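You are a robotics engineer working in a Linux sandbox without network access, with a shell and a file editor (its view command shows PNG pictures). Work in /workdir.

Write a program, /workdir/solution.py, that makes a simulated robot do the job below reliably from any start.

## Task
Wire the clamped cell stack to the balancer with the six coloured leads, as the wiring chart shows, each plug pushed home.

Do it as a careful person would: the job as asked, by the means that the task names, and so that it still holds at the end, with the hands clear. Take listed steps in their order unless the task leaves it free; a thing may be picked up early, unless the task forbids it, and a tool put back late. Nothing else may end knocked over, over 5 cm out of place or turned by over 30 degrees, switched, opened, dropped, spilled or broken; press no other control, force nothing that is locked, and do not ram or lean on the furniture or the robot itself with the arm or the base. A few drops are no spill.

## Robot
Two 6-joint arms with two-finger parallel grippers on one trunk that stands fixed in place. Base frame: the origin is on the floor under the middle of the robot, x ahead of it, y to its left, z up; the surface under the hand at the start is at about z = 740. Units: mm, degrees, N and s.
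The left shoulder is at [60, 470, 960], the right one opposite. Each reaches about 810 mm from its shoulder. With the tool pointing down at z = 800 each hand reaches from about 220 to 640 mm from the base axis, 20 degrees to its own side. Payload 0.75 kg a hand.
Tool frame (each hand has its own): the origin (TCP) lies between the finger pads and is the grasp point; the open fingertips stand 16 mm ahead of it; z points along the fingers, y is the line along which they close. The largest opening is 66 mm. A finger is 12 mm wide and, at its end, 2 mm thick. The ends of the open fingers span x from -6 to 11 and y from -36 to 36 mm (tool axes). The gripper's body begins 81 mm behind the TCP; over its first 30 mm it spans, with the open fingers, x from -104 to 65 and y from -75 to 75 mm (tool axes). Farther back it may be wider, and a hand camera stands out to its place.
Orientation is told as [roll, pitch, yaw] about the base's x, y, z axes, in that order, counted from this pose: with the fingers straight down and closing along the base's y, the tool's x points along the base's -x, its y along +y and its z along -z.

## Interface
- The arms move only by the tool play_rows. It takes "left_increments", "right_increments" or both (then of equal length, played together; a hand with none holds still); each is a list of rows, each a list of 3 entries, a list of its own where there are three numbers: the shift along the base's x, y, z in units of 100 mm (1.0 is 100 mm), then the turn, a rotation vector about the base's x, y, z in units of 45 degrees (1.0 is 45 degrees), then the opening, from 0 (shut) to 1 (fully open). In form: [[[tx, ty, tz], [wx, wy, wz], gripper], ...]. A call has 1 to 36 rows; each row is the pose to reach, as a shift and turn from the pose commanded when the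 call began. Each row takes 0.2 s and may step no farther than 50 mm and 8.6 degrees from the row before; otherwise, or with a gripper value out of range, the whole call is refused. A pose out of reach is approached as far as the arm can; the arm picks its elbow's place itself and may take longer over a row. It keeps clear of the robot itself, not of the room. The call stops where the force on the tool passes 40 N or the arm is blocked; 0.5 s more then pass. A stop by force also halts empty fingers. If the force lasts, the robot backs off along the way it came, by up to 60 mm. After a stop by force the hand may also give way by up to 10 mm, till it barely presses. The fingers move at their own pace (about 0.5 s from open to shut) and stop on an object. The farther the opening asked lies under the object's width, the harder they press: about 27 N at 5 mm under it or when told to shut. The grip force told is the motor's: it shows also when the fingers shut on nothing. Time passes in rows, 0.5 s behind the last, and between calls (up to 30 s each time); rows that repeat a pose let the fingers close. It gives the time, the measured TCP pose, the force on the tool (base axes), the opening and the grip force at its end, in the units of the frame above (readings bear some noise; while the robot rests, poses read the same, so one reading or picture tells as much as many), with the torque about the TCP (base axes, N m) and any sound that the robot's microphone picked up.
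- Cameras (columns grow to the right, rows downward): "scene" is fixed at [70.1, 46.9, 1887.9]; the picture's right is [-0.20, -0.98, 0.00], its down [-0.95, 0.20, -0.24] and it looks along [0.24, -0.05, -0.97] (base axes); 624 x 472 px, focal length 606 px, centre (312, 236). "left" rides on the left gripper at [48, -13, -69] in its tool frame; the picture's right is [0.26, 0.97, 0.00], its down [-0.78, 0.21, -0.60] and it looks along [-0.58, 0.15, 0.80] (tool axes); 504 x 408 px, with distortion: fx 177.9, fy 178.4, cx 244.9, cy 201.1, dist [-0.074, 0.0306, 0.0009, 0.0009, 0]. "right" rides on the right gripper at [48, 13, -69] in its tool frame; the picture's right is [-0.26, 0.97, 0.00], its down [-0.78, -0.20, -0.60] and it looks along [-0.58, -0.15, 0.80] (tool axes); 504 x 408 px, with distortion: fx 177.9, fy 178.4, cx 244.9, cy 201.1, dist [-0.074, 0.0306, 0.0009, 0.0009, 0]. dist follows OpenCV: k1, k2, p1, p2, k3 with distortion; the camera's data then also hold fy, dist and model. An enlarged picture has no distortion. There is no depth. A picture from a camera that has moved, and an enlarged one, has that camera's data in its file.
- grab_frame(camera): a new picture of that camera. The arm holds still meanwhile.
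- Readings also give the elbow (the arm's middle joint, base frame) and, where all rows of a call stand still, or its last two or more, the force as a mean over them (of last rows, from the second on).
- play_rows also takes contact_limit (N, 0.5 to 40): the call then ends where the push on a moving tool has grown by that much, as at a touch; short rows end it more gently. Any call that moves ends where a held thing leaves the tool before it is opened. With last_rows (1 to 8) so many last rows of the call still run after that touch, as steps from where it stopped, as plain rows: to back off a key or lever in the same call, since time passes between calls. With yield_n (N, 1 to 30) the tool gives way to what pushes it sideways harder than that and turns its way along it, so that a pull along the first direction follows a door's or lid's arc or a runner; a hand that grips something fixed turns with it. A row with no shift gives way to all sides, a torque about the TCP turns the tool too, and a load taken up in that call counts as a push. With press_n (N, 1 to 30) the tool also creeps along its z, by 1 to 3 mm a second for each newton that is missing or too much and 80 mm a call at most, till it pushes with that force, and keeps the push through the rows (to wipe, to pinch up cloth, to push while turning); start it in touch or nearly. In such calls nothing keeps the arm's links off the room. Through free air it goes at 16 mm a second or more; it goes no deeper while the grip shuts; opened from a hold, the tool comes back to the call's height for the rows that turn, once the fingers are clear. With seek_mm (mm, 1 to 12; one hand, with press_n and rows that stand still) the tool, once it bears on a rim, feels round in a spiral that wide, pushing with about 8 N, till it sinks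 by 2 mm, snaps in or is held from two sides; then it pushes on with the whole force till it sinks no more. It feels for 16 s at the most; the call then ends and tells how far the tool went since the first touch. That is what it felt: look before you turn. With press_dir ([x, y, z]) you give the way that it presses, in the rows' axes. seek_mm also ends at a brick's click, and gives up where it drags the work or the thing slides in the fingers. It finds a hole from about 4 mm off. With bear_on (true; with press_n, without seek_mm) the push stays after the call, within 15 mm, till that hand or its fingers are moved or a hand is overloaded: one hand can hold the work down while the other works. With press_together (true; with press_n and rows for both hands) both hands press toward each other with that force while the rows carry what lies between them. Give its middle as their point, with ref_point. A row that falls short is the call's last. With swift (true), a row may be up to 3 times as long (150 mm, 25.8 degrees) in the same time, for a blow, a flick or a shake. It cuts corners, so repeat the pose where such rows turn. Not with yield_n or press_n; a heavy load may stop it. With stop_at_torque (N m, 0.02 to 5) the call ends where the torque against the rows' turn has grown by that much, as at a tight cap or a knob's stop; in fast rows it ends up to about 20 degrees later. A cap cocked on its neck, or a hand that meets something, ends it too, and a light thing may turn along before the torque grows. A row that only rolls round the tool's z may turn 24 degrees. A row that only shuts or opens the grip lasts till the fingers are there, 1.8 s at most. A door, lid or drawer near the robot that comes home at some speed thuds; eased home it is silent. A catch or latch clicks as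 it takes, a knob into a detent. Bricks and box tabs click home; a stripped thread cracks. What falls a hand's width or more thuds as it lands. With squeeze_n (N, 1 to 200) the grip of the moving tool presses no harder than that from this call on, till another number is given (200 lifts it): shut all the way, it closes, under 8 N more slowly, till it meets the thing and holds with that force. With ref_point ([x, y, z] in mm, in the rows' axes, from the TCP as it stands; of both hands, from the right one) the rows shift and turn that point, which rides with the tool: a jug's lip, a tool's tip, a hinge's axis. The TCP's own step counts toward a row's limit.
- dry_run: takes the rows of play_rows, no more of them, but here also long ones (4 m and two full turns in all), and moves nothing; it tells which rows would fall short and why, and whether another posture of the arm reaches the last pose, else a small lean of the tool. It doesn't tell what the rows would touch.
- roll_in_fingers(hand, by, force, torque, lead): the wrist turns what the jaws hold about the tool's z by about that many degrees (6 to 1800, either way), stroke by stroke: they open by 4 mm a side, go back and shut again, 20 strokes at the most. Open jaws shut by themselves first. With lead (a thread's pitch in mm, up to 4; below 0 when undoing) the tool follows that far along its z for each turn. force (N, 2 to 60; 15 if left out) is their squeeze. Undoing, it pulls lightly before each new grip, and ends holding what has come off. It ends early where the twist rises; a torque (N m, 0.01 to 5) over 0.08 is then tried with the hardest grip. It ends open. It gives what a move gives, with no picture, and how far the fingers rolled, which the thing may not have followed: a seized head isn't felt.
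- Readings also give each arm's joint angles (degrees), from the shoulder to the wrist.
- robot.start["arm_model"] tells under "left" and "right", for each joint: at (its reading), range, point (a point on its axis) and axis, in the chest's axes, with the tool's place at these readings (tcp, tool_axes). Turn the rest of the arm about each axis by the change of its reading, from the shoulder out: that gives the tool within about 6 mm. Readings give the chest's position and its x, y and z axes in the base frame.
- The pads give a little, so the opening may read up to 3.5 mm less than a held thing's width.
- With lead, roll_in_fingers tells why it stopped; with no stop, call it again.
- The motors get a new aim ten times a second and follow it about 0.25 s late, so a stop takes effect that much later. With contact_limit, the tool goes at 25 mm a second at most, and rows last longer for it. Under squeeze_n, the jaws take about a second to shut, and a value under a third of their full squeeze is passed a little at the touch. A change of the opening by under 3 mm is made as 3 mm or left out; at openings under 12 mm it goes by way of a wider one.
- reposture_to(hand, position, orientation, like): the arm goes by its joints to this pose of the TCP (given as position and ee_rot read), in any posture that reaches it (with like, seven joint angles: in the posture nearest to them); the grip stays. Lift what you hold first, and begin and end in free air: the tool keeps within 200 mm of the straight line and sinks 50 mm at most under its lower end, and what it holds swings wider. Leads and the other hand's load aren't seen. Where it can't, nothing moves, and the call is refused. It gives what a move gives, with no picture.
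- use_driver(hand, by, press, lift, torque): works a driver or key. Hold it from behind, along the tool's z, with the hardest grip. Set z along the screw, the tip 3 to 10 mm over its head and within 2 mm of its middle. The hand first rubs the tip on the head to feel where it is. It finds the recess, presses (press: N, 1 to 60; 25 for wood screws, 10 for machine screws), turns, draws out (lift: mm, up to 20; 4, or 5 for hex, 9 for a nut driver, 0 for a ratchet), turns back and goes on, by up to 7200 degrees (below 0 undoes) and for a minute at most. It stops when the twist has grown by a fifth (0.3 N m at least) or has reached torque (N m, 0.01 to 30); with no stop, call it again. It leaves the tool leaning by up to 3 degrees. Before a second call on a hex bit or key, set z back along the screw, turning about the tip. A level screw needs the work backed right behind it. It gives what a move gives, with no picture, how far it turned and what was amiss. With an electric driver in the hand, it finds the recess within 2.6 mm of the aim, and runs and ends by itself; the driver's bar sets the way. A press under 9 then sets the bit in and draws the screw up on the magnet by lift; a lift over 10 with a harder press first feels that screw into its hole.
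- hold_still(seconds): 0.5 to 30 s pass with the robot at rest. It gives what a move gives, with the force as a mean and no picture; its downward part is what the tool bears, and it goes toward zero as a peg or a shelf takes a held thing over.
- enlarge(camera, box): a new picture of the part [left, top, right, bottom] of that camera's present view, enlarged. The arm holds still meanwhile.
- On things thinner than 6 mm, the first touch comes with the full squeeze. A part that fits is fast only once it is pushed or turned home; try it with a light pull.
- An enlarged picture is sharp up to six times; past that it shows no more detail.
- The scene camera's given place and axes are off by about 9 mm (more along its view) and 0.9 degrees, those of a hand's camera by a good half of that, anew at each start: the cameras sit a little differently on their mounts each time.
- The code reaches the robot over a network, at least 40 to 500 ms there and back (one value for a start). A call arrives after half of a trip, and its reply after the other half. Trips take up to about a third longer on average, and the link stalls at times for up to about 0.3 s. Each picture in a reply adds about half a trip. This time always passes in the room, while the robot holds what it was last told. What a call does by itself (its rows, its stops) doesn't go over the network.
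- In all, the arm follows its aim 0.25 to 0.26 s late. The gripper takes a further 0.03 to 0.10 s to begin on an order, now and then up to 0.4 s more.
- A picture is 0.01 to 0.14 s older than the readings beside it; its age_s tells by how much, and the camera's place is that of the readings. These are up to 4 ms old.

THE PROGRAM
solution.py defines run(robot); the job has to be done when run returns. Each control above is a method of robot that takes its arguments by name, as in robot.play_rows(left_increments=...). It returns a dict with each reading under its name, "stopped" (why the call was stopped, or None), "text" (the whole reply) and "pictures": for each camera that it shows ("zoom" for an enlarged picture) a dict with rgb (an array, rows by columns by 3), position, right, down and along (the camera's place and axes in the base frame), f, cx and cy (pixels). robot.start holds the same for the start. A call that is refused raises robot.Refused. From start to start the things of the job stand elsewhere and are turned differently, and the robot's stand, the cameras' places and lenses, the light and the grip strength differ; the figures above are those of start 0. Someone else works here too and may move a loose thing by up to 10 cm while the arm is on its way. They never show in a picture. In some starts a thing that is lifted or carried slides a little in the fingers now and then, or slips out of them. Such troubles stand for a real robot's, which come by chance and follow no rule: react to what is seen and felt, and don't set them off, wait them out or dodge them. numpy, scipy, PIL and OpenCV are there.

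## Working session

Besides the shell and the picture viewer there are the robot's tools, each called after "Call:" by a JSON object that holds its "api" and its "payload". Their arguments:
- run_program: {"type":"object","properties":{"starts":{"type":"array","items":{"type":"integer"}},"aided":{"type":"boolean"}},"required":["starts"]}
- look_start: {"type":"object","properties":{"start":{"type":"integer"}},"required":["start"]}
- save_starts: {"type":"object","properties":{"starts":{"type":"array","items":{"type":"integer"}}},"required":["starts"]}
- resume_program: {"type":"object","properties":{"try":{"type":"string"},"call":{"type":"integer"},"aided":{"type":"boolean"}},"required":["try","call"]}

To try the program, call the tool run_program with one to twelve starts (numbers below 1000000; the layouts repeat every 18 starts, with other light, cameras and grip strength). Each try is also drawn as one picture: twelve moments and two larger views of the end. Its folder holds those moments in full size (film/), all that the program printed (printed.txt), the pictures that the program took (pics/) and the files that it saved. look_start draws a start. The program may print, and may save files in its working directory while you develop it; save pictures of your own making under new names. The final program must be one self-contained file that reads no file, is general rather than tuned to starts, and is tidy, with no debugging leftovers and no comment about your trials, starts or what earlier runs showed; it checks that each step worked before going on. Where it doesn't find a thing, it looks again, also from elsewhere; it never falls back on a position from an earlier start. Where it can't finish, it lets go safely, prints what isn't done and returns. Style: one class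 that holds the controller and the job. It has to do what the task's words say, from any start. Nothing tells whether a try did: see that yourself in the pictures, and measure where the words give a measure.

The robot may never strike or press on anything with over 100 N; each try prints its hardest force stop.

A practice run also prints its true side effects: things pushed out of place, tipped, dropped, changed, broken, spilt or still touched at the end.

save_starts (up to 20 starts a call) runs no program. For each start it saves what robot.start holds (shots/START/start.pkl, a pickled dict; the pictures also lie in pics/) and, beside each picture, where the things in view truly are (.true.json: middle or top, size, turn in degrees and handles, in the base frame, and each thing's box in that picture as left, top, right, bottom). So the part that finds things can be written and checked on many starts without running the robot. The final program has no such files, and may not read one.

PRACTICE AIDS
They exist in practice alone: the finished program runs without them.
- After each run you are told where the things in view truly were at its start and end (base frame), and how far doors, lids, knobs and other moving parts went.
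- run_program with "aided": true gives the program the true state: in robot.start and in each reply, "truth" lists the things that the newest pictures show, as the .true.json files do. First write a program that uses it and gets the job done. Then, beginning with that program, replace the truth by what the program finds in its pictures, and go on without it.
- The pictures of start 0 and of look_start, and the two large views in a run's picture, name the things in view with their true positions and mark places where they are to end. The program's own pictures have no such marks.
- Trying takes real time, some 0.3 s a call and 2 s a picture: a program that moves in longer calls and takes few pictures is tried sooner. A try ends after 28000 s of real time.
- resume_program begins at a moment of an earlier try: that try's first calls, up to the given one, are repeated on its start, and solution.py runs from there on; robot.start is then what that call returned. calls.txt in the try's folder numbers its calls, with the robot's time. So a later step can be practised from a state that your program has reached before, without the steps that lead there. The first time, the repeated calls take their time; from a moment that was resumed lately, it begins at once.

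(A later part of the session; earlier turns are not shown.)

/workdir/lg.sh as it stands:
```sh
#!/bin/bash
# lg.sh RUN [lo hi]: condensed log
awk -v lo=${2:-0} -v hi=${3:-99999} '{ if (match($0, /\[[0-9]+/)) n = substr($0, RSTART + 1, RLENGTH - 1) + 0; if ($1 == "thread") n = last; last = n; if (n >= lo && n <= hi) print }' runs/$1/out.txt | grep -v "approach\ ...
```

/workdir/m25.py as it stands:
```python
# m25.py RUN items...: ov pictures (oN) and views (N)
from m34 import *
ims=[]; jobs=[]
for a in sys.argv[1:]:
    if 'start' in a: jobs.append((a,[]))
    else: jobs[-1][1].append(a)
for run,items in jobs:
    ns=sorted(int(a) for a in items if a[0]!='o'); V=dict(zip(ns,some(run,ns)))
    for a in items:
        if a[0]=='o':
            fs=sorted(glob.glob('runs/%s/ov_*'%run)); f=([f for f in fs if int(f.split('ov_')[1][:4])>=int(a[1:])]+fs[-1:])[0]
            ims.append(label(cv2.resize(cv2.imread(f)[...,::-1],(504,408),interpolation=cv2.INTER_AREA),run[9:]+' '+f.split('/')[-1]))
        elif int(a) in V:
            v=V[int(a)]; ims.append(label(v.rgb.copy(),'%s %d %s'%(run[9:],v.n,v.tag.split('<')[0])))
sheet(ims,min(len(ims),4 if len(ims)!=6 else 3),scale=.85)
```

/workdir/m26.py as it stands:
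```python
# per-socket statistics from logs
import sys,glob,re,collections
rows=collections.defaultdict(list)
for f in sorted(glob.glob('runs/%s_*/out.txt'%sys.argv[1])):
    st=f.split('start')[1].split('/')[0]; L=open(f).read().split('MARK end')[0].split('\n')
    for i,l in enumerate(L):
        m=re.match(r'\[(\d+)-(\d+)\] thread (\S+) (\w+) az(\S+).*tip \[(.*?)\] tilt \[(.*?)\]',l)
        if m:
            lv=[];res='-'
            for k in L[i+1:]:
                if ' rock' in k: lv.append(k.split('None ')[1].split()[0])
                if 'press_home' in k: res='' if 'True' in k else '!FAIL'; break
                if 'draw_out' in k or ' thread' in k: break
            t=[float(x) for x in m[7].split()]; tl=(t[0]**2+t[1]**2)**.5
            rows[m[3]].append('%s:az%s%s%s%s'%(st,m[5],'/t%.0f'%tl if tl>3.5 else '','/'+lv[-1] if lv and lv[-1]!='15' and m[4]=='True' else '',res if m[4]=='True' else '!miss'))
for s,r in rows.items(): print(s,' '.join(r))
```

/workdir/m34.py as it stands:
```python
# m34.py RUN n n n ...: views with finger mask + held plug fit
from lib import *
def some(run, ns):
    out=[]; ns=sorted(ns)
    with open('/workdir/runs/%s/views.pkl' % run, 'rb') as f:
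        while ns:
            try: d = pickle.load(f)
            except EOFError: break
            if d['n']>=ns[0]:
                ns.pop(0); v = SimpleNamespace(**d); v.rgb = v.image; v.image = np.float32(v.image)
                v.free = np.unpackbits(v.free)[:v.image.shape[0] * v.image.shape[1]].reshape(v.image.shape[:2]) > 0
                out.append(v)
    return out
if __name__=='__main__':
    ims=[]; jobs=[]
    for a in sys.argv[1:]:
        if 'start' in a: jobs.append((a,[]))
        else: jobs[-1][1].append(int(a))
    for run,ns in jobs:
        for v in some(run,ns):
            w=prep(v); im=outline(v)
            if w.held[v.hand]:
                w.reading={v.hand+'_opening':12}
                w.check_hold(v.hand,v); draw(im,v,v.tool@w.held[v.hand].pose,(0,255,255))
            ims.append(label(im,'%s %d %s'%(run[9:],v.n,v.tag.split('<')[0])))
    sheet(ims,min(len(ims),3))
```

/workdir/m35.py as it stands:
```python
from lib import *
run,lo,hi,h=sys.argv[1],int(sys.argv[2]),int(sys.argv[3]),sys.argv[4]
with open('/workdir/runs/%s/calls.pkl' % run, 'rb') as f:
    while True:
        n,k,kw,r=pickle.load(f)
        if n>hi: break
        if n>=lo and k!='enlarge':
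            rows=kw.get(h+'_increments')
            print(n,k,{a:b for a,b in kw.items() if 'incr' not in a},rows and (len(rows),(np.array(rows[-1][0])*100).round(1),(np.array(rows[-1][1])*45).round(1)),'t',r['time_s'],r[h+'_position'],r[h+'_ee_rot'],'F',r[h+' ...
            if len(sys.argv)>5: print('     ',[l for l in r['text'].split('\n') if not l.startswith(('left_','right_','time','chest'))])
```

Call:
{"api": "run_program", "payload": {"starts": [137,138,139,140,141,142,143,144,145,146,147,148]}}

```text
start 137: the program ran to its end; ended at 1373 s after 738 calls; force stops 0; side effects: none; picture: runs/042_start137/film.png
truly, at the start (base frame, mm): green lead middle [532.0, 338.0, 743.0]; green plug middle [402.0, 401.0, 746.0], turned -107.0 degrees; green plug middle [389.0, 359.0, 746.0], turned -107.0 degrees; white lead middle [445.0, 195.0, 743.0]; white plug middle [324.0, 274.0, 746.0], turned -114.0 degrees; white plug middle [306.0, 234.0, 746.0], turned -114.0 degrees; black lead middle [463.0, 147.0, 748.0]; black plug middle [327.0, 174.0, 746.0], turned -103.0 degrees; black plug middle [317.0, 132.0, 746.0], turned -103.0 degrees; blue lead middle [539.0, -287.0, 744.0]; blue plug middle [390.0, -276.0, 746.0], turned -90.0 degrees; blue plug middle [404.0, -313.0, 746.0], turned -90.0 degrees; red lead middle [457.0, -317.0, 743.0]; red plug middle [311.0, -315.0, 746.0], turned -81.0 degrees; red plug middle [319.0, -359.0, 746.0], turned -84.0 degrees; yellow lead middle [619.0, -439.0, 743.0]
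truly, at the end (base frame, mm): green lead middle [475.0, -69.0, 883.0]; green plug middle [457.0, -210.0, 799.0], turned -80.0 degrees; green plug middle [407.0, 35.0, 876.0], turned -77.0 degrees; white lead middle [402.0, -99.0, 874.0]; white plug middle [467.0, 35.0, 876.0], turned 165.0 degrees; white plug middle [407.0, -210.0, 799.0], turned -121.0 degrees; black lead middle [357.0, -13.0, 857.0]; black plug middle [407.0, 85.0, 876.0], turned -30.0 degrees; black plug middle [457.0, -120.0, 800.0], turned -82.0 degrees; blue lead middle [386.0, -26.0, 842.0]; blue plug middle [467.0, -15.0, 876.0], turned -21.0 degrees; blue plug middle [407.0, -120.0, 799.0], turned 37.0 degrees; red lead middle [363.0, -51.0, 834.0]; red plug middle [407.0, -15.0, 876.0], turned -103.0 degrees; red plug middle [407.0, -165.0, 799.0], turned 43.0 degrees; yellow lead middle [401.0, -51.0, 887.0]
All six leads are wired as the chart shows and were seen to sit home.

start 138: the program ran to its end; ended at 1617 s after 776 calls; force stops 0; side effects: none; picture: runs/042_start138/film.png
truly, at the start (base frame, mm): green lead middle [523.0, 362.0, 743.0]; green plug middle [387.0, 410.0, 746.0], turned -99.0 degrees; green plug middle [378.0, 366.0, 746.0], turned -102.0 degrees; white lead middle [595.0, 352.0, 745.0]; white plug middle [457.0, 310.0, 747.0], turned -64.0 degrees; white plug middle [475.0, 272.0, 747.0], turned -62.0 degrees; black lead middle [407.0, 195.0, 743.0]; black plug middle [296.0, 147.0, 746.0], turned -85.0 degrees; black plug middle [300.0, 103.0, 746.0], turned -85.0 degrees; blue lead middle [490.0, -253.0, 743.0]; blue plug middle [352.0, -224.0, 746.0], turned -102.0 degrees; blue plug middle [343.0, -267.0, 746.0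], turned -102.0 degrees; red lead middle [569.0, -303.0, 743.0]; red plug middle [425.0, -288.0, 746.0], turned -87.0 degrees; red plug middle [427.0, -332.0, 746.0], turned -87.0 degrees; yellow lead middle [588.0, -484.0, 743.0]
truly, at the end (base frame, mm): green lead middle [482.0, -44.0, 937.0]; green plug middle [407.0, 85.0, 876.0], turned -76.0 degrees; green plug middle [457.0, -160.0, 799.0], turned -62.0 degrees; white lead middle [398.0, -45.0, 869.0]; white plug middle [467.0, 85.0, 876.0], turned 167.0 degrees; white plug middle [407.0, -160.0, 799.0], turned -141.0 degrees; black lead middle [395.0, 33.0, 875.0]; black plug middle [457.0, -70.0, 799.0], turned -69.0 degrees; black plug middle [407.0, 135.0, 876.0], turned 52.0 degrees; blue lead middle [490.0, -4.0, 830.0]; blue plug middle [467.0, 35.0, 876.0], turned 85.0 degrees; blue plug middle [407.0, -70.0, 799.0], turned 27.0 degrees; red lead middle [389.0, -15.0, 834.0]; red plug middle [407.0, 35.0, 876.0], turned 15.0 degrees; red plug middle [407.0, -115.0, 799.0], turned 45.0 degrees; yellow lead middle [409.0, 16.0, 877.0]
All six leads are wired as the chart shows and were seen to sit home.

start 139: the program ran to its end; ended at 1620 s after 925 calls; force stops 0; side effects: none; picture: runs/042_start139/film.png
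truly, at the start (base frame, mm): green lead middle [600.0, 270.0, 745.0]; green plug middle [493.0, 368.0, 747.0], turned -122.0 degrees; green plug middle [469.0, 330.0, 746.0], turned -122.0 degrees; white lead middle [519.0, 290.0, 744.0]; white plug middle [375.0, 295.0, 746.0], turned -83.0 degrees; white plug middle [380.0, 252.0, 746.0], turned -83.0 degrees; black lead middle [552.0, 209.0, 743.0]; black plug middle [410.0, 192.0, 746.0], turned -76.0 degrees; black plug middle [420.0, 149.0, 746.0], turned -74.0 degrees; blue lead middle [485.0, -223.0, 777.0]; blue plug middle [365.0, -250.0, 746.0], turned -75.0 degrees; blue plug middle [377.0, -293.0, 746.0], turned -75.0 degrees; red lead middle [490.0, -307.0, 743.0]; red plug middle [354.0, -355.0, 746.0], turned -62.0 degrees; red plug middle [375.0, -394.0, 746.0], turned -62.0 degrees; yellow lead middle [636.0, -566.0, 743.0]
truly, at the end (base frame, mm): green lead middle [452.0, -97.0, 868.0]; green plug middle [457.0, 35.0, 876.0], turned 85.0 degrees; green plug middle [507.0, -210.0, 799.0], turned 95.0 degrees; white lead middle [456.0, -81.0, 855.0]; white plug middle [517.0, 35.0, 876.0], turned 164.0 degrees; white plug middle [457.0, -210.0, 799.0], turned -151.0 degrees; black lead middle [436.0, -23.0, 848.0]; black plug middle [457.0, 85.0, 876.0], turned 169.0 degrees; black plug middle [507.0, -120.0, 800.0], turned 101.0 degrees; blue lead middle [467.0, -90.0, 836.0]; blue plug middle [457.0, -120.0, 799.0], turned -170.0 degrees; blue plug middle [517.0, -15.0, 876.0], turned -71.0 degrees; red lead middle [385.0, -66.0, 842.0]; red plug middle [457.0, -15.0, 876.0], turned -20.0 degrees; red plug middle [457.0, -165.0, 799.0], turned 24.0 degrees; yellow lead middle [452.0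, -34.0, 871.0]
All six leads are wired as the chart shows and were seen to sit home.

start 140: the program ran to its end; ended at 1453 s after 823 calls; force stops 0; side effects: none; picture: runs/042_start140/film.png
truly, at the start (base frame, mm): green lead middle [488.0, 316.0, 743.0]; green plug middle [344.0, 332.0, 746.0], turned -88.0 degrees; green plug middle [346.0, 289.0, 746.0], turned -88.0 degrees; white lead middle [639.0, 216.0, 743.0]; white plug middle [504.0, 208.0, 746.0], turned -94.0 degrees; white plug middle [501.0, 164.0, 746.0], turned -94.0 degrees; black lead middle [500.0, 147.0, 743.0]; black plug middle [361.0, 177.0, 746.0], turned -64.0 degrees; black plug middle [380.0, 137.0, 746.0], turned -64.0 degrees; blue lead middle [435.0, -344.0, 745.0]; blue plug middle [313.0, -264.0, 746.0], turned -111.0 degrees; blue plug middle [297.0, -305.0, 746.0], turned -111.0 degrees; red lead middle [449.0, -372.0, 743.0]; red plug middle [306.0, -346.0, 746.0], turned -92.0 degrees; red plug middle [305.0, -390.0, 746.0], turned -92.0 degrees; yellow lead middle [474.0, -484.0, 743.0]
truly, at the end (base frame, mm): green lead middle [433.0, -157.0, 889.0]; green plug middle [407.0, -15.0, 876.0], turned -113.0 degrees; green plug middle [457.0, -260.0, 799.0], turned -53.0 degrees; white lead middle [389.0, -136.0, 862.0]; white plug middle [467.0, -15.0, 876.0], turned 84.0 degrees; white plug middle [407.0, -260.0, 799.0], turned -119.0 degrees; black lead middle [441.0, -84.0, 881.0]; black plug middle [407.0, 35.0, 876.0], turned -98.0 degrees; black plug middle [457.0, -170.0, 800.0], turned -156.0 degrees; blue lead middle [381.0, -79.0, 839.0]; blue plug middle [467.0, -65.0, 876.0], turned -71.0 degrees; blue plug middle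 [407.0, -170.0, 799.0], turned 43.0 degrees; red lead middle [356.0, -105.0, 838.0]; red plug middle [407.0, -65.0, 876.0], turned -83.0 degrees; red plug middle [407.0, -215.0, 799.0], turned 61.0 degrees; yellow lead middle [444.0, -107.0, 887.0]
All six leads are wired as the chart shows and were seen to sit home.

start 141: the program ran to its end; ended at 1640 s after 739 calls; force stops 0; side effects: none; picture: runs/042_start141/film.png
truly, at the start (base frame, mm): green lead middle [560.0, 185.0, 743.0]; green plug middle [439.0, 265.0, 746.0], turned -115.0 degrees; green plug middle [421.0, 225.0, 746.0], turned -115.0 degrees; white lead middle [457.0, 213.0, 747.0]; white plug middle [315.0, 204.0, 746.0], turned -78.0 degrees; white plug middle [324.0, 161.0, 746.0], turned -78.0 degrees; black lead middle [369.0, -141.0, 767.0]; black plug middle [315.0, -25.0, 746.0], turned -100.0 degrees; black plug middle [307.0, -69.0, 746.0], turned -100.0 degrees; blue lead middle [449.0, -378.0, 743.0]; blue plug middle [303.0, -357.0, 746.0], turned -83.0 degrees; blue plug middle [309.0, -401.0, 746.0], turned -83.0 degrees; red lead middle [467.0, -481.0, 743.0]; red plug middle [327.0, -446.0, 746.0], turned -95.0 degrees; red plug middle [323.0, -490.0, 746.0], turned -95.0 degrees; yellow lead middle [489.0, -623.0, 743.0]
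truly, at the end (base frame, mm): green lead middle [394.0, -206.0, 879.0]; green plug middle [457.0, -310.0, 799.0], turned 72.0 degrees; green plug middle [407.0, -65.0, 876.0], turned -23.0 degrees; white lead middle [493.0, -180.0, 860.0]; white plug middle [407.0, -310.0, 799.0], turned -122.0 degrees; white plug middle [467.0, -65.0, 876.0], turned 167.0 degrees; black lead middle [360.0, -130.0, 854.0]; black plug middle [407.0, -15.0, 876.0], turned 178.0 degrees; black plug middle [457.0, -220.0, 799.0], turned 132.0 degrees; blue lead middle [383.0, -121.0, 845.0]; blue plug middle [467.0, -115.0, 876.0], turned -61.0 degrees; blue plug middle [407.0, -220.0, 799.0], turned 61.0 degrees; red lead middle [355.0, -156.0, 835.0]; red plug middle [407.0, -115.0, 876.0], turned -83.0 degrees; red plug middle [407.0, -265.0, 799.0], turned 75.0 degrees; yellow lead middle [385.0, -137.0, 863.0]
All six leads are wired as the chart shows and were seen to sit home.

start 142: the program ran to its end; ended at 1212 s after 682 calls; force stops 0; side effects: none; picture: runs/042_start142/film.png
truly, at the start (base frame, mm): green lead middle [578.0, 213.0, 744.0]; green plug middle [447.0, 275.0, 746.0], turned -106.0 degrees; green plug middle [437.0, 237.0, 747.0], turned -106.0 degrees; white lead middle [495.0, 205.0, 746.0]; white plug middle [351.0, 198.0, 746.0], turned -80.0 degrees; white plug middle [356.0, 172.0, 746.0], turned -82.0 degrees; black lead middle [476.0, 157.0, 743.0]; black plug middle [342.0, 100.0, 746.0], turned -61.0 degrees; black plug middle [366.0, 63.0, 746.0], turned -60.0 degrees; blue lead middle [481.0, -430.0, 743.0]; blue plug middle [367.0, -363.0, 746.0], turned -96.0 degrees; blue plug middle [330.0, -398.0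, 746.0], turned -114.0 degrees; red lead middle [515.0, -434.0, 745.0]; red plug middle [381.0, -470.0, 747.0], turned -64.0 degrees; red plug middle [379.0, -490.0, 746.0], turned -73.0 degrees; yellow lead middle [518.0, -653.0, 743.0]
truly, at the end (base frame, mm): green lead middle [477.0, -169.0, 886.0]; green plug middle [457.0, -310.0, 799.0], turned -46.0 degrees; green plug middle [407.0, -65.0, 876.0], turned -124.0 degrees; white lead middle [473.0, -193.0, 857.0]; white plug middle [407.0, -310.0, 799.0], turned -16.0 degrees; white plug middle [467.0, -65.0, 876.0], turned 164.0 degrees; black lead middle [417.0, -141.0, 877.0]; black plug middle [407.0, -15.0, 876.0], turned -109.0 degrees; black plug middle [457.0, -220.0, 799.0], turned -69.0 degrees; blue lead middle [381.0, -108.0, 842.0]; blue plug middle [467.0, -115.0, 876.0], turned -59.0 degrees; blue plug middle [407.0, -220.0, 799.0], turned 60.0 degrees; red lead middle [337.0, -189.0, 839.0]; red plug middle [407.0, -115.0, 876.0], turned -38.0 degrees; red plug middle [407.0, -265.0, 799.0], turned 76.0 degrees; yellow lead middle [411.0, -134.0, 880.0]
All six leads are wired as the chart shows and were seen to sit home.

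start 143: the program ran to its end; ended at 1486 s after 825 calls; force stops 0; side effects: none; picture: runs/042_start143/film.png
truly, at the start (base frame, mm): green lead middle [598.0, 319.0, 743.0]; green plug middle [458.0, 351.0, 746.0], turned -94.0 degrees; green plug middle [454.0, 307.0, 746.0], turned -94.0 degrees; white lead middle [497.0, 229.0, 744.0]; white plug middle [348.0, 256.0, 746.0], turned -93.0 degrees; white plug middle [361.0, 220.0, 746.0], turned -91.0 degrees; black lead middle [490.0, 153.0, 744.0]; black plug middle [352.0, 135.0, 746.0], turned -74.0 degrees; black plug middle [354.0, 90.0, 746.0], turned -73.0 degrees; blue lead middle [387.0, -312.0, 745.0]; blue plug middle [297.0, -207.0, 746.0], turned -89.0 degrees; blue plug middle [298.0, -251.0, 746.0], turned -89.0 degrees; red lead middle [473.0, -376.0, 744.0]; red plug middle [331.0, -348.0, 746.0], turned -93.0 degrees; red plug middle [330.0, -392.0, 746.0], turned -92.0 degrees; yellow lead middle [447.0, -453.0, 743.0]
truly, at the end (base frame, mm): green lead middle [371.0, -172.0, 883.0]; green plug middle [407.0, -15.0, 876.0], turned 83.0 degrees; green plug middle [457.0, -260.0, 799.0], turned -49.0 degrees; white lead middle [366.0, -120.0, 883.0]; white plug middle [467.0, -15.0, 876.0], turned -98.0 degrees; white plug middle [407.0, -260.0, 799.0], turned 59.0 degrees; black lead middle [416.0, -89.0, 895.0]; black plug middle [407.0, 35.0, 876.0], turned -88.0 degrees; black plug middle [457.0, -170.0, 799.0], turned -65.0 degrees; blue lead middle [366.0, -114.0, 849.0]; blue plug middle [467.0, -65.0, 876.0], turned 0.0 degrees; blue plug middle [407.0, -170.0, 799.0], turned -146.0 degrees; red lead middle [338.0, -164.0, 848.0]; red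 plug middle [407.0, -215.0, 799.0], turned -120.0 degrees; red plug middle [407.0, -65.0, 876.0], turned -88.0 degrees; yellow lead middle [406.0, -98.0, 891.0]
All six leads are wired as the chart shows and were seen to sit home.

start 144: the program ran to its end; ended at 1317 s after 720 calls; force stops 0; side effects: none; picture: runs/042_start144/film.png
truly, at the start (base frame, mm): green lead middle [522.0, 424.0, 743.0]; green plug middle [377.0, 420.0, 746.0], turned -80.0 degrees; green plug middle [385.0, 376.0, 746.0], turned -80.0 degrees; white lead middle [504.0, 277.0, 745.0]; white plug middle [356.0, 283.0, 747.0], turned -84.0 degrees; white plug middle [368.0, 237.0, 746.0], turned -89.0 degrees; black lead middle [418.0, 254.0, 743.0]; black plug middle [277.0, 220.0, 746.0], turned -68.0 degrees; black plug middle [294.0, 179.0, 746.0], turned -70.0 degrees; blue lead middle [388.0, -277.0, 752.0]; blue plug middle [283.0, -229.0, 746.0], turned -79.0 degrees; blue plug middle [291.0, -273.0, 746.0], turned -80.0 degrees; red lead middle [561.0, -422.0, 743.0]; red plug middle [430.0, -358.0, 746.0], turned -107.0 degrees; red plug middle [417.0, -400.0, 746.0], turned -107.0 degrees; yellow lead middle [427.0, -349.0, 745.0]
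truly, at the end (base frame, mm): green lead middle [398.0, -91.0, 885.0]; green plug middle [407.0, -210.0, 799.0], turned -31.0 degrees; green plug middle [357.0, 35.0, 876.0], turned -89.0 degrees; white lead middle [413.0, -99.0, 843.0]; white plug middle [417.0, 35.0, 876.0], turned 164.0 degrees; white plug middle [357.0, -210.0, 799.0], turned -3.0 degrees; black lead middle [313.0, -32.0, 848.0]; black plug middle [357.0, 85.0, 876.0], turned 119.0 degrees; black plug middle [407.0, -120.0, 799.0], turned -65.0 degrees; blue lead middle [317.0, -20.0, 837.0]; blue plug middle [357.0, -120.0, 799.0], turned -123.0 degrees; blue plug middle [417.0, -15.0, 876.0], turned -104.0 degrees; red lead middle [294.0, -51.0, 838.0]; red plug middle [357.0, -165.0, 799.0], turned 74.0 degrees; red plug middle [357.0, -15.0, 876.0], turned -3.0 degrees; yellow lead middle [446.0, -47.0, 897.0]
All six leads are wired as the chart shows and were seen to sit home.

start 145: the program ran to its end; ended at 2129 s after 956 calls; force stops 2, the hardest at 40 N; side effects: none; picture: runs/042_start145/film.png
truly, at the start (base frame, mm): green lead middle [618.0, 432.0, 743.0]; green plug middle [479.0, 390.0, 746.0], turned -64.0 degrees; green plug middle [498.0, 351.0, 746.0], turned -64.0 degrees; white lead middle [492.0, 258.0, 743.0]; white plug middle [349.0, 278.0, 746.0], turned -89.0 degrees; white plug middle [349.0, 234.0, 746.0], turned -89.0 degrees; black lead middle [499.0, 154.0, 743.0]; black plug middle [384.0, 147.0, 746.0], turned -107.0 degrees; black plug middle [370.0, 105.0, 746.0], turned -107.0 degrees; blue lead middle [641.0, -268.0, 743.0]; blue plug middle [494.0, -253.0, 746.0], turned -79.0 degrees; blue plug middle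 [503.0, -296.0, 746.0], turned -79.0 degrees; red lead middle [493.0, -325.0, 745.0]; red plug middle [374.0, -241.0, 746.0], turned -94.0 degrees; red plug middle [371.0, -284.0, 746.0], turned -94.0 degrees; yellow lead middle [493.0, -305.0, 743.0]
truly, at the end (base frame, mm): green lead middle [481.0, -101.0, 887.0]; green plug middle [457.0, 35.0, 876.0], turned -98.0 degrees; green plug middle [507.0, -210.0, 799.0], turned -86.0 degrees; white lead middle [536.0, -87.0, 854.0]; white plug middle [457.0, -210.0, 799.0], turned -73.0 degrees; white plug middle [517.0, 35.0, 876.0], turned 166.0 degrees; black lead middle [413.0, -38.0, 850.0]; black plug middle [507.0, -120.0, 799.0], turned 5.0 degrees; black plug middle [457.0, 85.0, 876.0], turned -99.0 degrees; blue lead middle [425.0, -15.0, 852.0]; blue plug middle [517.0, -15.0, 876.0], turned -110.0 degrees; blue plug middle [457.0, -120.0, 799.0], turned -78.0 degrees; red lead middle [424.0, -67.0, 831.0]; red plug middle [457.0, -15.0, 876.0], turned -20.0 degrees; red plug middle [457.0, -165.0, 799.0], turned 26.0 degrees; yellow lead middle [471.0, -37.0, 874.0]
All six leads are wired as the chart shows and were seen to sit home.

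start 146: the program ran to its end; ended at 1334 s after 765 calls; force stops 0; side effects: none; picture: runs/042_start146/film.png
truly, at the start (base frame, mm): green lead middle [612.0, 274.0, 744.0]; green plug middle [474.0, 315.0, 747.0], turned -98.0 degrees; green plug middle [467.0, 271.0, 747.0], turned -98.0 degrees; white lead middle [463.0, 261.0, 743.0]; white plug middle [323.0, 223.0, 746.0], turned -66.0 degrees; white plug middle [341.0, 183.0, 746.0], turned -66.0 degrees; black lead middle [552.0, 93.0, 743.0]; black plug middle [423.0, 158.0, 746.0], turned -108.0 degrees; black plug middle [410.0, 116.0, 746.0], turned -108.0 degrees; blue lead middle [621.0, -353.0, 743.0]; blue plug middle [470.0, -335.0, 746.0], turned -87.0 degrees; blue plug middle [485.0, -384.0, 746.0], turned -91.0 degrees; red lead middle [478.0, -387.0, 743.0]; red plug middle [333.0, -393.0, 746.0], turned -79.0 degrees; red plug middle [342.0, -436.0, 746.0], turned -79.0 degrees; yellow lead middle [602.0, -473.0, 743.0]
truly, at the end (base frame, mm): green lead middle [407.0, -168.0, 952.0]; green plug middle [407.0, -15.0, 876.0], turned -95.0 degrees; green plug middle [457.0, -260.0, 799.0], turned -47.0 degrees; white lead middle [437.0, -157.0, 854.0]; white plug middle [467.0, -15.0, 876.0], turned 168.0 degrees; white plug middle [407.0, -260.0, 799.0], turned -30.0 degrees; black lead middle [364.0, -83.0, 848.0]; black plug middle [407.0, 35.0, 876.0], turned 103.0 degrees; black plug middle [457.0, -170.0, 799.0], turned -71.0 degrees; blue lead middle [372.0, -71.0, 855.0]; blue plug middle [467.0, -65.0, 876.0], turned -122.0 degrees; blue plug middle [407.0, -170.0, 799.0], turned -44.0 degrees; red lead middle [335.0, -141.0, 841.0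]; red plug middle [407.0, -65.0, 876.0], turned -22.0 degrees; red plug middle [407.0, -215.0, 799.0], turned 60.0 degrees; yellow lead middle [506.0, -81.0, 851.0]
All six leads are wired as the chart shows and were seen to sit home.

start 147: the program ran to its end; ended at 1910 s after 1051 calls; force stops 2, the hardest at 40 N; side effects: wi black lead is still touched; picture: runs/042_start147/film.png
truly, at the start (base frame, mm): green lead middle [455.0, 419.0, 743.0]; green plug middle [312.0, 440.0, 746.0], turned -90.0 degrees; green plug middle [312.0, 396.0, 746.0], turned -90.0 degrees; white lead middle [550.0, 364.0, 743.0]; white plug middle [415.0, 312.0, 746.0], turned -60.0 degrees; white plug middle [437.0, 273.0, 746.0], turned -60.0 degrees; black lead middle [453.0, 209.0, 743.0]; black plug middle [323.0, 204.0, 746.0], turned -97.0 degrees; black plug middle [318.0, 161.0, 746.0], turned -97.0 degrees; blue lead middle [522.0, -249.0, 743.0]; blue plug middle [379.0, -225.0, 746.0], turned -91.0 degrees; blue plug middle [378.0, -269.0, 746.0], turned -91.0 degrees; red lead middle [508.0, -346.0, 743.0]; red plug middle [368.0, -310.0, 746.0], turned -96.0 degrees; red plug middle [364.0, -354.0, 746.0], turned -96.0 degrees; yellow lead middle [449.0, -452.0, 743.0]
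truly, at the end (base frame, mm): green lead middle [465.0, -1.0, 855.0]; green plug middle [457.0, -160.0, 799.0], turned -70.0 degrees; green plug middle [407.0, 85.0, 876.0], turned -77.0 degrees; white lead middle [415.0, -36.0, 839.0]; white plug middle [467.0, 85.0, 876.0], turned 164.0 degrees; white plug middle [407.0, -160.0, 799.0], turned -51.0 degrees; black lead middle [346.0, 432.0, 1055.0]; black plug middle [338.0, 474.0, 1015.0], turned -26.0 degrees; black plug middle [351.0, 414.0, 855.0], turned -22.0 degrees; blue lead middle [430.0, -9.0, 827.0]; blue plug middle [467.0, 35.0, 876.0], turned -9.0 degrees; blue plug middle [407.0, -70.0, 799.0], turned 30.0 degrees; red lead middle [401.0, -23.0, 841.0]; red plug middle [407.0, 35.0, 876.0], turned 11.0 degrees; red plug middle [407.0, -115.0, 799.0], turned 36.0 degrees; yellow lead middle [509.0, 19.0, 856.0]
Not done: B0, 1

start 148: the program ran to its end; ended at 2010 s after 1012 calls; force stops 0; side effects: none; picture: runs/042_start148/film.png
truly, at the start (base frame, mm): green lead middle [623.0, 443.0, 743.0]; green plug middle [483.0, 408.0, 746.0], turned -67.0 degrees; green plug middle [500.0, 367.0, 746.0], turned -67.0 degrees; white lead middle [534.0, 311.0, 743.0]; white plug middle [395.0, 353.0, 746.0], turned -98.0 degrees; white plug middle [389.0, 309.0, 746.0], turned -98.0 degrees; black lead middle [473.0, 213.0, 743.0]; black plug middle [354.0, 168.0, 746.0], turned -81.0 degrees; black plug middle [361.0, 124.0, 746.0], turned -81.0 degrees; blue lead middle [629.0, -244.0, 743.0]; blue plug middle [484.0, -240.0, 746.0], turned -83.0 degrees; blue plug middle [490.0, -283.0, 746.0], turned -83.0 degrees; red lead middle [520.0, -343.0, 743.0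]; red plug middle [385.0, -289.0, 746.0], turned -102.0 degrees; red plug middle [376.0, -332.0, 746.0], turned -102.0 degrees; yellow lead middle [640.0, -344.0, 744.0]
truly, at the end (base frame, mm): green lead middle [481.0, -45.0, 887.0]; green plug middle [457.0, 85.0, 876.0], turned -85.0 degrees; green plug middle [507.0, -160.0, 799.0], turned -77.0 degrees; white lead middle [469.0, -58.0, 852.0]; white plug middle [517.0, 85.0, 876.0], turned 164.0 degrees; white plug middle [457.0, -160.0, 799.0], turned -73.0 degrees; black lead middle [408.0, 29.0, 884.0]; black plug middle [457.0, 135.0, 877.0], turned -10.0 degrees; black plug middle [507.0, -70.0, 799.0], turned -92.0 degrees; blue lead middle [423.0, 24.0, 872.0]; blue plug middle [517.0, 35.0, 876.0], turned -101.0 degrees; blue plug middle [457.0, -70.0, 799.0], turned -81.0 degrees; red lead middle [533.0, -25.0, 849.0]; red plug middle [457.0, -115.0, 799.0], turned 16.0 degrees; red plug middle [457.0, 36.0, 878.0], turned 0.0 degrees; yellow lead middle [432.0, 19.0, 891.0]
All six leads are wired as the chart shows and were seen to sit home.
```

```bash
cd /workdir; for s in $(seq 137 148); do echo "== $s"; grep -h "inspect\|STOP\|lay_down\|start_over\|unplug\|thud\|pop" runs/042_start$s/out.txt | cut -c1-130 | head -14; done; python3 m26.py 042
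```

```text
== 137
   [107] STOP stopped in row 4 (right hand): the held thing left the tool; the commanded pose is now the measured one
[715-725] inspect['left'] -> * {'B3': -0.0, 'B4': 0.1, 'B0': 0.3, 'T': 0.0, 'B1': 0, 'B2': -0.2}
[726-736] inspect['right'] -> * {'4': -0.1, '5': -0.3, '1': -0.2, '6': -1.4, '2': -0.2, '3': -0.3}
== 138
[753-763] inspect['left'] -> * {'B3': 0.1, 'B4': -0.1, 'B0': 0, 'T': 0, 'B1': -0.1, 'B2': -0.2}
[764-774] inspect['right'] -> * {'4': -0.6, '5': -0.5, '1': -0.0, '6': 0, '2': -0.4, '3': -0.4}
== 139
   [283] heard: pop
   [452] heard: pop
[442-454] unplug['left', 'B0'] -> True 
[440-459] start_over['black', 'left'] -> None 
[901-911] inspect['left'] -> * {'B3': -0.2, 'B4': -0.2, 'B0': -0.1, 'T': -0.1, 'B1': -0.1, 'B2': -0.1}
[912-923] inspect['right'] -> * {'4': -0.1, '5': -0.1, '1': 0, '6': -0.4, '2': -0.1, '3': -0.7}
== 140
[800-810] inspect['left'] -> * {'B3': 0, 'B4': -0.0, 'B0': -0.1, 'T': 0.1, 'B1': -0.1, 'B2': -0.5}
[811-821] inspect['right'] -> * {'4': -0.1, '5': -0.3, '1': -1.4, '6': 0, '2': -0.2, '3': -0.6}
== 141
[716-726] inspect['left'] -> * {'B3': -0.1, 'B4': 0, 'B0': 0.2, 'T': 0.0, 'B1': -0.2, 'B2': -0.2}
[727-737] inspect['right'] -> * {'4': 0, '5': -0.7, '1': -0.1, '6': -1.0, '2': -1.2, '3': -0.8}
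== 142
[659-669] inspect['left'] -> * {'B3': -0.1, 'B4': -0.0, 'B0': 0.2, 'T': 0, 'B1': -0.1, 'B2': -0.5}
[670-680] inspect['right'] -> * {'4': -0.1, '5': -0.5, '1': 0, '6': 0, '2': -1.9, '3': -0.6}
== 143
[802-812] inspect['left'] -> * {'B3': -0.2, 'B4': -0.1, 'B0': -0.1, 'T': 0.0, 'B1': -0.2, 'B2': -0.1}
[813-823] inspect['right'] -> * {'4': -0.1, '5': -0.3, '1': 0.0, '6': -1.1, '2': -1.5, '3': -0.6}
== 144
[697-707] inspect['left'] -> * {'B3': -0.4, 'B4': -0.0, 'B0': 0, 'T': -0.1, 'B1': -0.0, 'B2': 0}
[708-718] inspect['right'] -> * {'4': 0, '5': -0.4, '1': -0.1, '6': -1.6, '2': -1.6, '3': -0.9}
== 145
   [383] STOP stopped in row 10 (left hand): the force on the tool passed its limit at 40 N (the readings are from after the
   [388] STOP stopped in row 11 (left hand): the force on the tool passed its limit at 40 N (the readings are from after the
[437-450] lay_down['left'] -> None 
   [484] heard: thud, thud
[933-943] inspect['left'] -> * {'B3': -0.1, 'B4': -0.0, 'B0': 0, 'T': 0, 'B1': -0.1, 'B2': -0.3}
[944-954] inspect['right'] -> * {'4': 0.4, '5': -0.3, '1': 0, '6': -0.5, '2': -1.2, '3': -0.6}
== 146
[742-752] inspect['left'] -> * {'B3': -0.0, 'B4': -0.1, 'B0': -0.1, 'T': 0.0, 'B1': -0.1, 'B2': -0.4}
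[753-763] inspect['right'] -> * {'4': -0.0, '5': -0.2, '1': -0.0, '6': 0, '2': -1.0, '3': -0.7}
== 147
   [326] STOP stopped in row 17 (left hand): the force on the tool passed its limit at 40 N (the readings are from after the
   [333] STOP stopped in row 6 (left hand): the force on the tool passed its limit at 40 N (the readings are from after the 
[384-397] lay_down['left'] -> None 
[713-723] inspect['left'] -> * {'B3': -0.1, 'B4': -0.1, 'T': -0.1, 'B1': -0.1, 'B2': -0.4}
[724-734] inspect['right'] -> * {'4': -0.5, '5': -0.4, '6': 0, '2': 0, '3': -0.4}
[776-786] inspect['left'] -> * {'B3': -0.0, 'B4': 0, 'T': -0.1, 'B1': 0, 'B2': -0.3}
[787-797] inspect['right'] -> * {'4': -0.4, '5': -0.5, '6': 0, '2': 0, '3': -0.5}
[839-849] inspect['left'] -> * {'B3': -0.1, 'B4': 0.0, 'T': -0.1, 'B1': 0.0, 'B2': -0.2}
[850-860] inspect['right'] -> * {'4': -0.3, '5': -0.4, '6': 0, '2': 0, '3': -0.4}
[902-912] inspect['left'] -> * {'B3': -0.0, 'B4': 0.0, 'T': -0.2, 'B1': 0.1, 'B2': -0.2}
[913-923] inspect['right'] -> * {'4': -0.3, '5': -0.4, '6': 0, '2': 0, '3': -0.3}
[965-975] inspect['left'] -> * {'B3': -0.1, 'B4': 0.3, 'T': -0.0, 'B1': 0.0, 'B2': -0.2}
[976-986] inspect['right'] -> * {'4': -0.4, '5': -0.4, '6': 0, '2': -0.1, '3': -0.4}
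[1028-1038] inspect['left'] -> * {'B3': -0.1, 'B4': 0.0, 'T': 0, 'B1': 0.0, 'B2': -0.3}
== 148
[951-961] inspect['left'] -> * {'B3': -0.1, 'B4': 1.8, 'B0': 0.4, 'T': -0.2, 'B1': -0.2, 'B2': -0.1}
[978-988] inspect['right'] -> * {'4': 0, '5': -0.2, '1': 0, '6': 0, '2': 0, '3': -0.4}
[989-999] inspect['left'] -> * {'B3': -0.0, 'B0': 0.2, 'T': -0.2, 'B1': -0.3, 'B2': -0.1, 'B4': 1.6}
[1000-1010] inspect['right'] -> * {'4': 0, '5': -0.2, '1': 0, '6': -2.5, '2': -0.0, '3': -0.6}
B3 137:az165 138:az180 139:az105 140:az105 141:az120/t4 142:az120 143:az90 144:az75 145:az165/18 146:az150/18 147:az180 148:az180
4 137:az-45 138:az-60 139:az-60 140:az-45 141:az-30 142:az-30 143:az-45 144:az-30 145:az-60 146:az-45 147:az-60 148:az-75
B4 137:az75 138:az-165 139:az165 140:az90 141:az90 142:az150/18 143:az90 144:az180 145:az165 146:az165 147:az-165 148:az75/18!FAIL 148:az75/18!FAIL 148:az-165/18
5 137:az-45 138:az-45 139:az-60 139:az-60 140:az-30 141:az-15 142:az-15 143:az-30 144:az-15 145:az-60 146:az-30 147:az-45 148:az-60
B0 137:az45 138:az45 139:az-165 139:az75 140:az-165 141:az75 142:az180 143:az-165 144:az30/t10!miss 144:az30 145:az75 146:az-165 148:az60
1 137:az-60 138:az-60 139:az-75/18!FAIL 139:az-75!miss 139:az-75/t4 140:az-60 141:az-45 142:az-60 143:az-60 144:az-60 145:az-75 146:az-60/t5 148:az-75
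T 137:az75 138:az75 139:az75 140:az75 141:az75 142:az75 143:az75 144:az75 145:az75 146:az75 147:az75 148:az75
6 137:az-30 138:az-45 139:az-60 140:az-30 141:az-30 142:az-15/t5 143:az-30 144:az0 145:az-60/t7 146:az-30 147:az-45 148:az-60/t5!miss 148:az-60/t7
B1 137:az75 138:az60 139:az90 140:az90 141:az90 142:az90 143:az90 144:az60 145:az90 146:az90 147:az60 148:az75
2 137:az-60 138:az-75 139:az-75 140:az-60 141:az-45 142:az-45 143:az-60 144:az-45 145:az-75 146:az-60 147:az-60 148:az-60/t4
B2 137:az-165 138:az-165/18!FAIL 138:az-165 139:az180 140:az165 141:az165/t4 142:az165 143:az180 144:az-165 145:az180 146:az180/t5 147:az-165 148:az-165
3 137:az-60 138:az-60 139:az-75 140:az-45 141:az-15 142:az-45 143:az-45 144:az-30 145:az-75 146:az-45 147:az-60 148:az-75
```

```bash
cd /workdir && grep -n DONE runs/042_start147/out.txt; W=165 ./lg.sh 042_start147 260 520 | grep -v "rock\|back_out"
```

```text
47:DONE blue 160 t 272.3 ['B3', '4']
94:DONE red 254 t 438.3 ['B4', '5']
152:DONE black 438 t 804.3 []
199:DONE white 535 t 973.9 ['T', '6']
246:DONE yellow 622 t 1134.7 ['B1', '2']
294:DONE green 713 t 1297.8 ['B2', '3']
304:DONE black 776 t 1409.9 []
317:DONE black 839 t 1521.0 []
330:DONE black 902 t 1632.7 []
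343:DONE black 965 t 1744.3 []
356:DONE black 1028 t 1855.5 []
[266-267] shut_on['left', 'black'] -> True op 12.0 miss [-0.5  0.1  1.9]
[269-270] hoist['left'] -> True 
    [278] hanging110 [ 20. -16.   2.] tilt 25
    [280] hanging50 [-5.  1.  5.] tilt 25
[286-287] shut_on['right', 'black'] -> True op 12.0 miss [ 1.3 -0.2  0.5]
[288-290] draw_apart['right'] -> None F [[4.0, -5.0, 4.9], [1.6, 8.7, -2.2]]
[270-290] catch['right'] -> True 
[290-293] stand_by[] -> True F [[-0.1, -0.5, 2.2], [1.6, 6.7, 0.0]]
[295-296] stand_by[] -> True F [[-2.6, 3.2, 1.3], [2.0, 6.3, 1.3]]
[295-301] change_over['left'] -> None 
    [310] hanging110 [24. 23.  9.] tilt 16
    [312] hanging50 [ 1.  1. -1.] tilt 18
[320-321] shut_on['left', 'black'] -> True op 12.0 miss [0.8 1.3 4.6]
[322-324] draw_apart['left'] -> None F [[3.6, -10.8, 1.5], [1.0, 7.5, 5.2]]
[301-324] catch['left'] -> True 
   [326] STOP  17 (left hand): FORCE at 40 N 
[324-327] stand_by[] -> True F [[-0.1, 2.1, -2.5], [-1.9, 5.0, -0.5]]
[329-330] stand_by[] -> True F [[2.4, -20.8, -9.4], [-0.6, 27.1, 11.5]]
   [333] STOP  6 (left hand): FORCE at 40 N 
[329-336] change_over['right'] -> None 
    [345] hanging110 [ 1.  1. 76.] tilt 39
    [347] hanging50 None
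    [354] hanging110 None
    [361] hanging110 None
    [370] hanging110 None
    [377] hanging110 None
    [384] hanging110 None
[336-384] catch['right'] -> False 
[385-386] hoist['left'] -> True 
[384-397] lay_down['left'] -> None 
[397-436] refind['black'] -> False 
[397-436] fetch['black'] -> False 
[438-441] aim[] -> * c11 left op28 lean44 st0 at [ -20.  227. -116.] az-150 lit12
[447-448] shut_on['left', 'white'] -> True op 12.0 miss [-0.4 -0.1 -0.6]
[441-450] pick[] -> True 
[450-451] hoist['left'] -> True 
[438-451] fetch['white'] -> True 
    [459] hanging110 [13. -9. -4.] tilt 5
    [461] hanging50 [ 2. -1. -1.] tilt 3
[469-470] shut_on['right', 'white'] -> True op 12.0 miss [ 0.6 -0.4  0.8]
[471-473] draw_apart['right'] -> None F [[6.3, -4.5, 4.0], [3.5, 8.2, -1.2]]
[451-473] catch['right'] -> True 
[473-475] stand_by[] -> True F [[0.4, 0.1, 2.9], [-0.6, 0.3, -4.6]]
[477-496] thread T True az75 q[  28.   38.   76.   50.   64. -100.] tip [  0.1   0.2 -10.2] tilt [-0.5  0.3] lean44.9 corner[-4.5  0.1 -0.8] 
   [498] heard: snap
[496-499] press_home['left'] -> None True z -16.3
[496-501] seat['left', 'T'] -> True snap True gap -0.1
[477-506] connect['left'] -> True 
[506-523] thread 6 True az-45 q[  23.   46.   80.   46.   81. -133.] tip [  0.7  -0.6 -10.8] tilt [-0.3  1.8] lean41.8 corner[-9.2 -0.1 -0.9] 
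[506-534] connect['right'] -> True 
[438-534] wire['white'] -> None 
DONE white 535 t 973.9 ['T', '6']
```

```bash
cd /workdir && W=165 ./lg.sh 042_start145 340 500 | grep -v "rock\|back_out"; python3 m25.py 042_start147 312 322 328 329 o326 o333 345 o438 042_start145 o383 o388 o484 o500; python3 m35.py 042_start147 320 334 left | cut -c1-170;  python3 m35.py 042_start147 320 334 right | cut -c1-170
```

```text
    [343] hanging110 [43. 15.  9.] tilt 22
    [350] hanging110 [37. 13. 13.] tilt 22
    [357] hanging110 [33. 10. 21.] tilt 19
    [359] hanging50 [  4. -20.  -1.] tilt 24
    [368] hanging110 [36. 24.  5.] tilt 21
    [371] hanging50 [-7. -2.  2.] tilt 21
[377-378] shut_on['left', 'black'] -> True op 11.8 miss [0.4 0.3 1.1]
[379-381] draw_apart['left'] -> None F [[4.1, -9.4, 1.0], [3.5, 8.0, 4.3]]
   [383] STOP  10 (left hand): FORCE at 40 N 
[381-384] stand_by[] -> True F [[0.9, -3.3, -1.8], [1.1, 5.3, 0.5]]
[386-387] stand_by[] -> True F [[-5.5, -11.0, -10.9], [-0.7, 27.6, 12.0]]
   [388] STOP  11 (left hand): FORCE at 40 N 
[386-391] change_over['right'] -> None 
    [400] hanging110 [-34.   8.  98.] tilt 42
    [407] hanging110 None
    [414] hanging110 None
    [423] hanging110 None
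    [430] hanging110 None
    [437] hanging110 None
[391-437] catch['right'] -> False 
[438-439] hoist['left'] -> True 
[437-450] lay_down['left'] -> None 
   [484] heard: thud, thud
[450-485] refind['black'] -> True 
[485-488] aim[] -> * c14 left op28 lean44 st3 at [-167.  170. -112.] az-139 lit305
[493-495] shut_on['left', 'black'] -> False op 27.8 miss [0.4 1.2 1.2]
[488-496] pick[] -> False 
[496-503] aim[] -> * c13 left op28 lean44 st0 at [ -70.  342. -115.] az-22 lit26
[450-536] fetch['black'] -> True 
320 play_rows {} (1, array([0.5, 1.7, 0.3]), array([ 0.4, -0.2,  0.3])) t 560.3 [365.8, -28.4, 1006.0] [9.2, -30.4, -16.9] F [-1.6, 1.5, -0.3] 44.7 
321 play_rows {} (2, array([0., 0., 0.]), array([0., 0., 0.])) t 561.6 [366.3, -27.2, 1006.0] [9.5, -30.4, -16.9] F [-4.4, 9.8, -0.6] 12.0 
323 play_rows {} (7, array([-28.2,  34.4,  -0.2]), array([0.1, 0. , 0.4])) t 563.9 [343.0, 7.6, 999.2] [10.3, -29.8, -16.7] F [5.7, -14.9, 2.0] 12.0 
324 play_rows {} (9, array([-32.9,  33.7,   6.5]), array([-0.7, -0.3, -0. ])) t 566.3 [309.2, 40.8, 1009.3] [9.3, -30.7, -16.2] F [3.6, -10.8, 1.5] 12.0 
325 play_rows {} (24, array([36.3, 70.2, 37.2]), array([-8. , -8.5, -1.4])) t 571.8 [341.5, 107.1, 1048.5] [2.1, -40.7, -14.1] F [4.2, -9.9, 1.4] 12.0 
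326 play_rows {} (17, array([25.3, 49.6, 26.8]), array([-6.3, -6.6, -0.3])) t 576.1 [346.3, 130.5, 1050.8] [2.4, -46.2, -21.7] F [-0.1, 2.1, -2.5] 12.0 stopped in row 17 
330 play_rows {} (7, array([27.3, 30. , 21.4]), array([-4.9, -1.2,  8. ])) t 578.9 [353.2, 135.3, 1053.0] [3.1, -47.1, -21.0] F [2.4, -20.8, -9.4] 12.0 
331 play_rows {} (24, array([ 18.4,   4.7, 189.7]), array([ 23. , -35.7, -19.9])) t 587.1 [402.4, 146.0, 1217.5] [62.8, -49.3, -86.9] F [8.4, -20.2, -21.5] 12.0 
332 play_rows {} (24, array([ 15.4,   3. , 190.1]), array([ 23.2, -33.5,   5.2])) t 592.5 [429.1, 137.8, 1409.7] [99.8, -19.6, -108.7] F [-5.0, 6.8, -35.8] 11.7 
333 play_rows {} (7, array([ 4. ,  1.2, 55.4]), array([ 4.3, -9.3,  6.1])) t 594.3 [439.2, 128.2, 1436.5] [104.2, -13.6, -107.3] F [4.4, -7.6, 4.0] 11.7 stopped in row 6 
320 play_rows {} None t 560.3 [382.0, -78.0, 1458.9] [-112.2, -9.0, 105.8] F [1.6, 7.0, 4.6] 11.7 
321 play_rows {} None t 561.6 [382.0, -78.1, 1458.9] [-112.2, -9.0, 105.8] F [3.0, 6.9, 4.4] 11.7 
323 play_rows {} (7, array([  0. , -50.1, -18.1]), array([-4.9,  2.1, -2.4])) t 563.9 [380.4, -128.7, 1443.3] [-109.1, -5.2, 103.2] F [2.7, 8.9, 5.8] 11.7 
324 play_rows {} (9, array([  1.7, -49.6, -41.6]), array([-6.3,  2.8, -3.1])) t 566.3 [382.5, -180.0, 1403.5] [-105.2, 0.5, 100.2] F [1.0, 7.5, 5.2] 11.7 
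325 play_rows {} (24, array([  -4.2,   -8.6, -189.3]), array([43.4, 41.1,  2.8])) t 571.8 [373.5, -194.0, 1217.5] [-63.0, -46.1, 83.3] F [1.0, 6.3, 3.7] 11.7 
326 play_rows {} (17, array([  -5.2,   -5.7, -134. ]), array([ 27.8,  31.1, -20.6])) t 576.1 [337.4, -158.2, 1100.8] [2.8, -48.9, 19.6] F [-1.9, 5.0, -0.5] 12.0 stopped i
330 play_rows {} (7, array([ 33.6, -36.3, -21.9]), array([ 1.7, -7.9, -9.7])) t 578.9 [352.2, -159.9, 1097.0] [6.5, -58.9, 13.1] F [-0.6, 27.1, 11.5] 12.0 
331 play_rows {} (24, array([-14.2,  96.4, -21.8]), array([-2.8,  1.2,  8.1])) t 587.1 [342.3, -81.5, 1079.5] [-0.2, -58.1, 24.4] F [-3.2, 7.4, 10.0] 12.2 
332 play_rows {} (24, array([-14.5,  96.4, -21.8]), array([-0.4,  0.1,  6.4])) t 592.5 [322.7, 12.8, 1087.0] [1.7, -60.7, 29.3] F [-7.4, 0.5, 22.1] 12.0 
333 play_rows {} (7, array([-4.3, 28.1, -6.4]), array([ 0.4, -0.2,  1.6])) t 594.3 [322.2, 28.8, 1097.8] [3.4, -62.4, 28.7] F [1.4, 4.6, 4.5] 12.0 stopped in row 6 (left 
```

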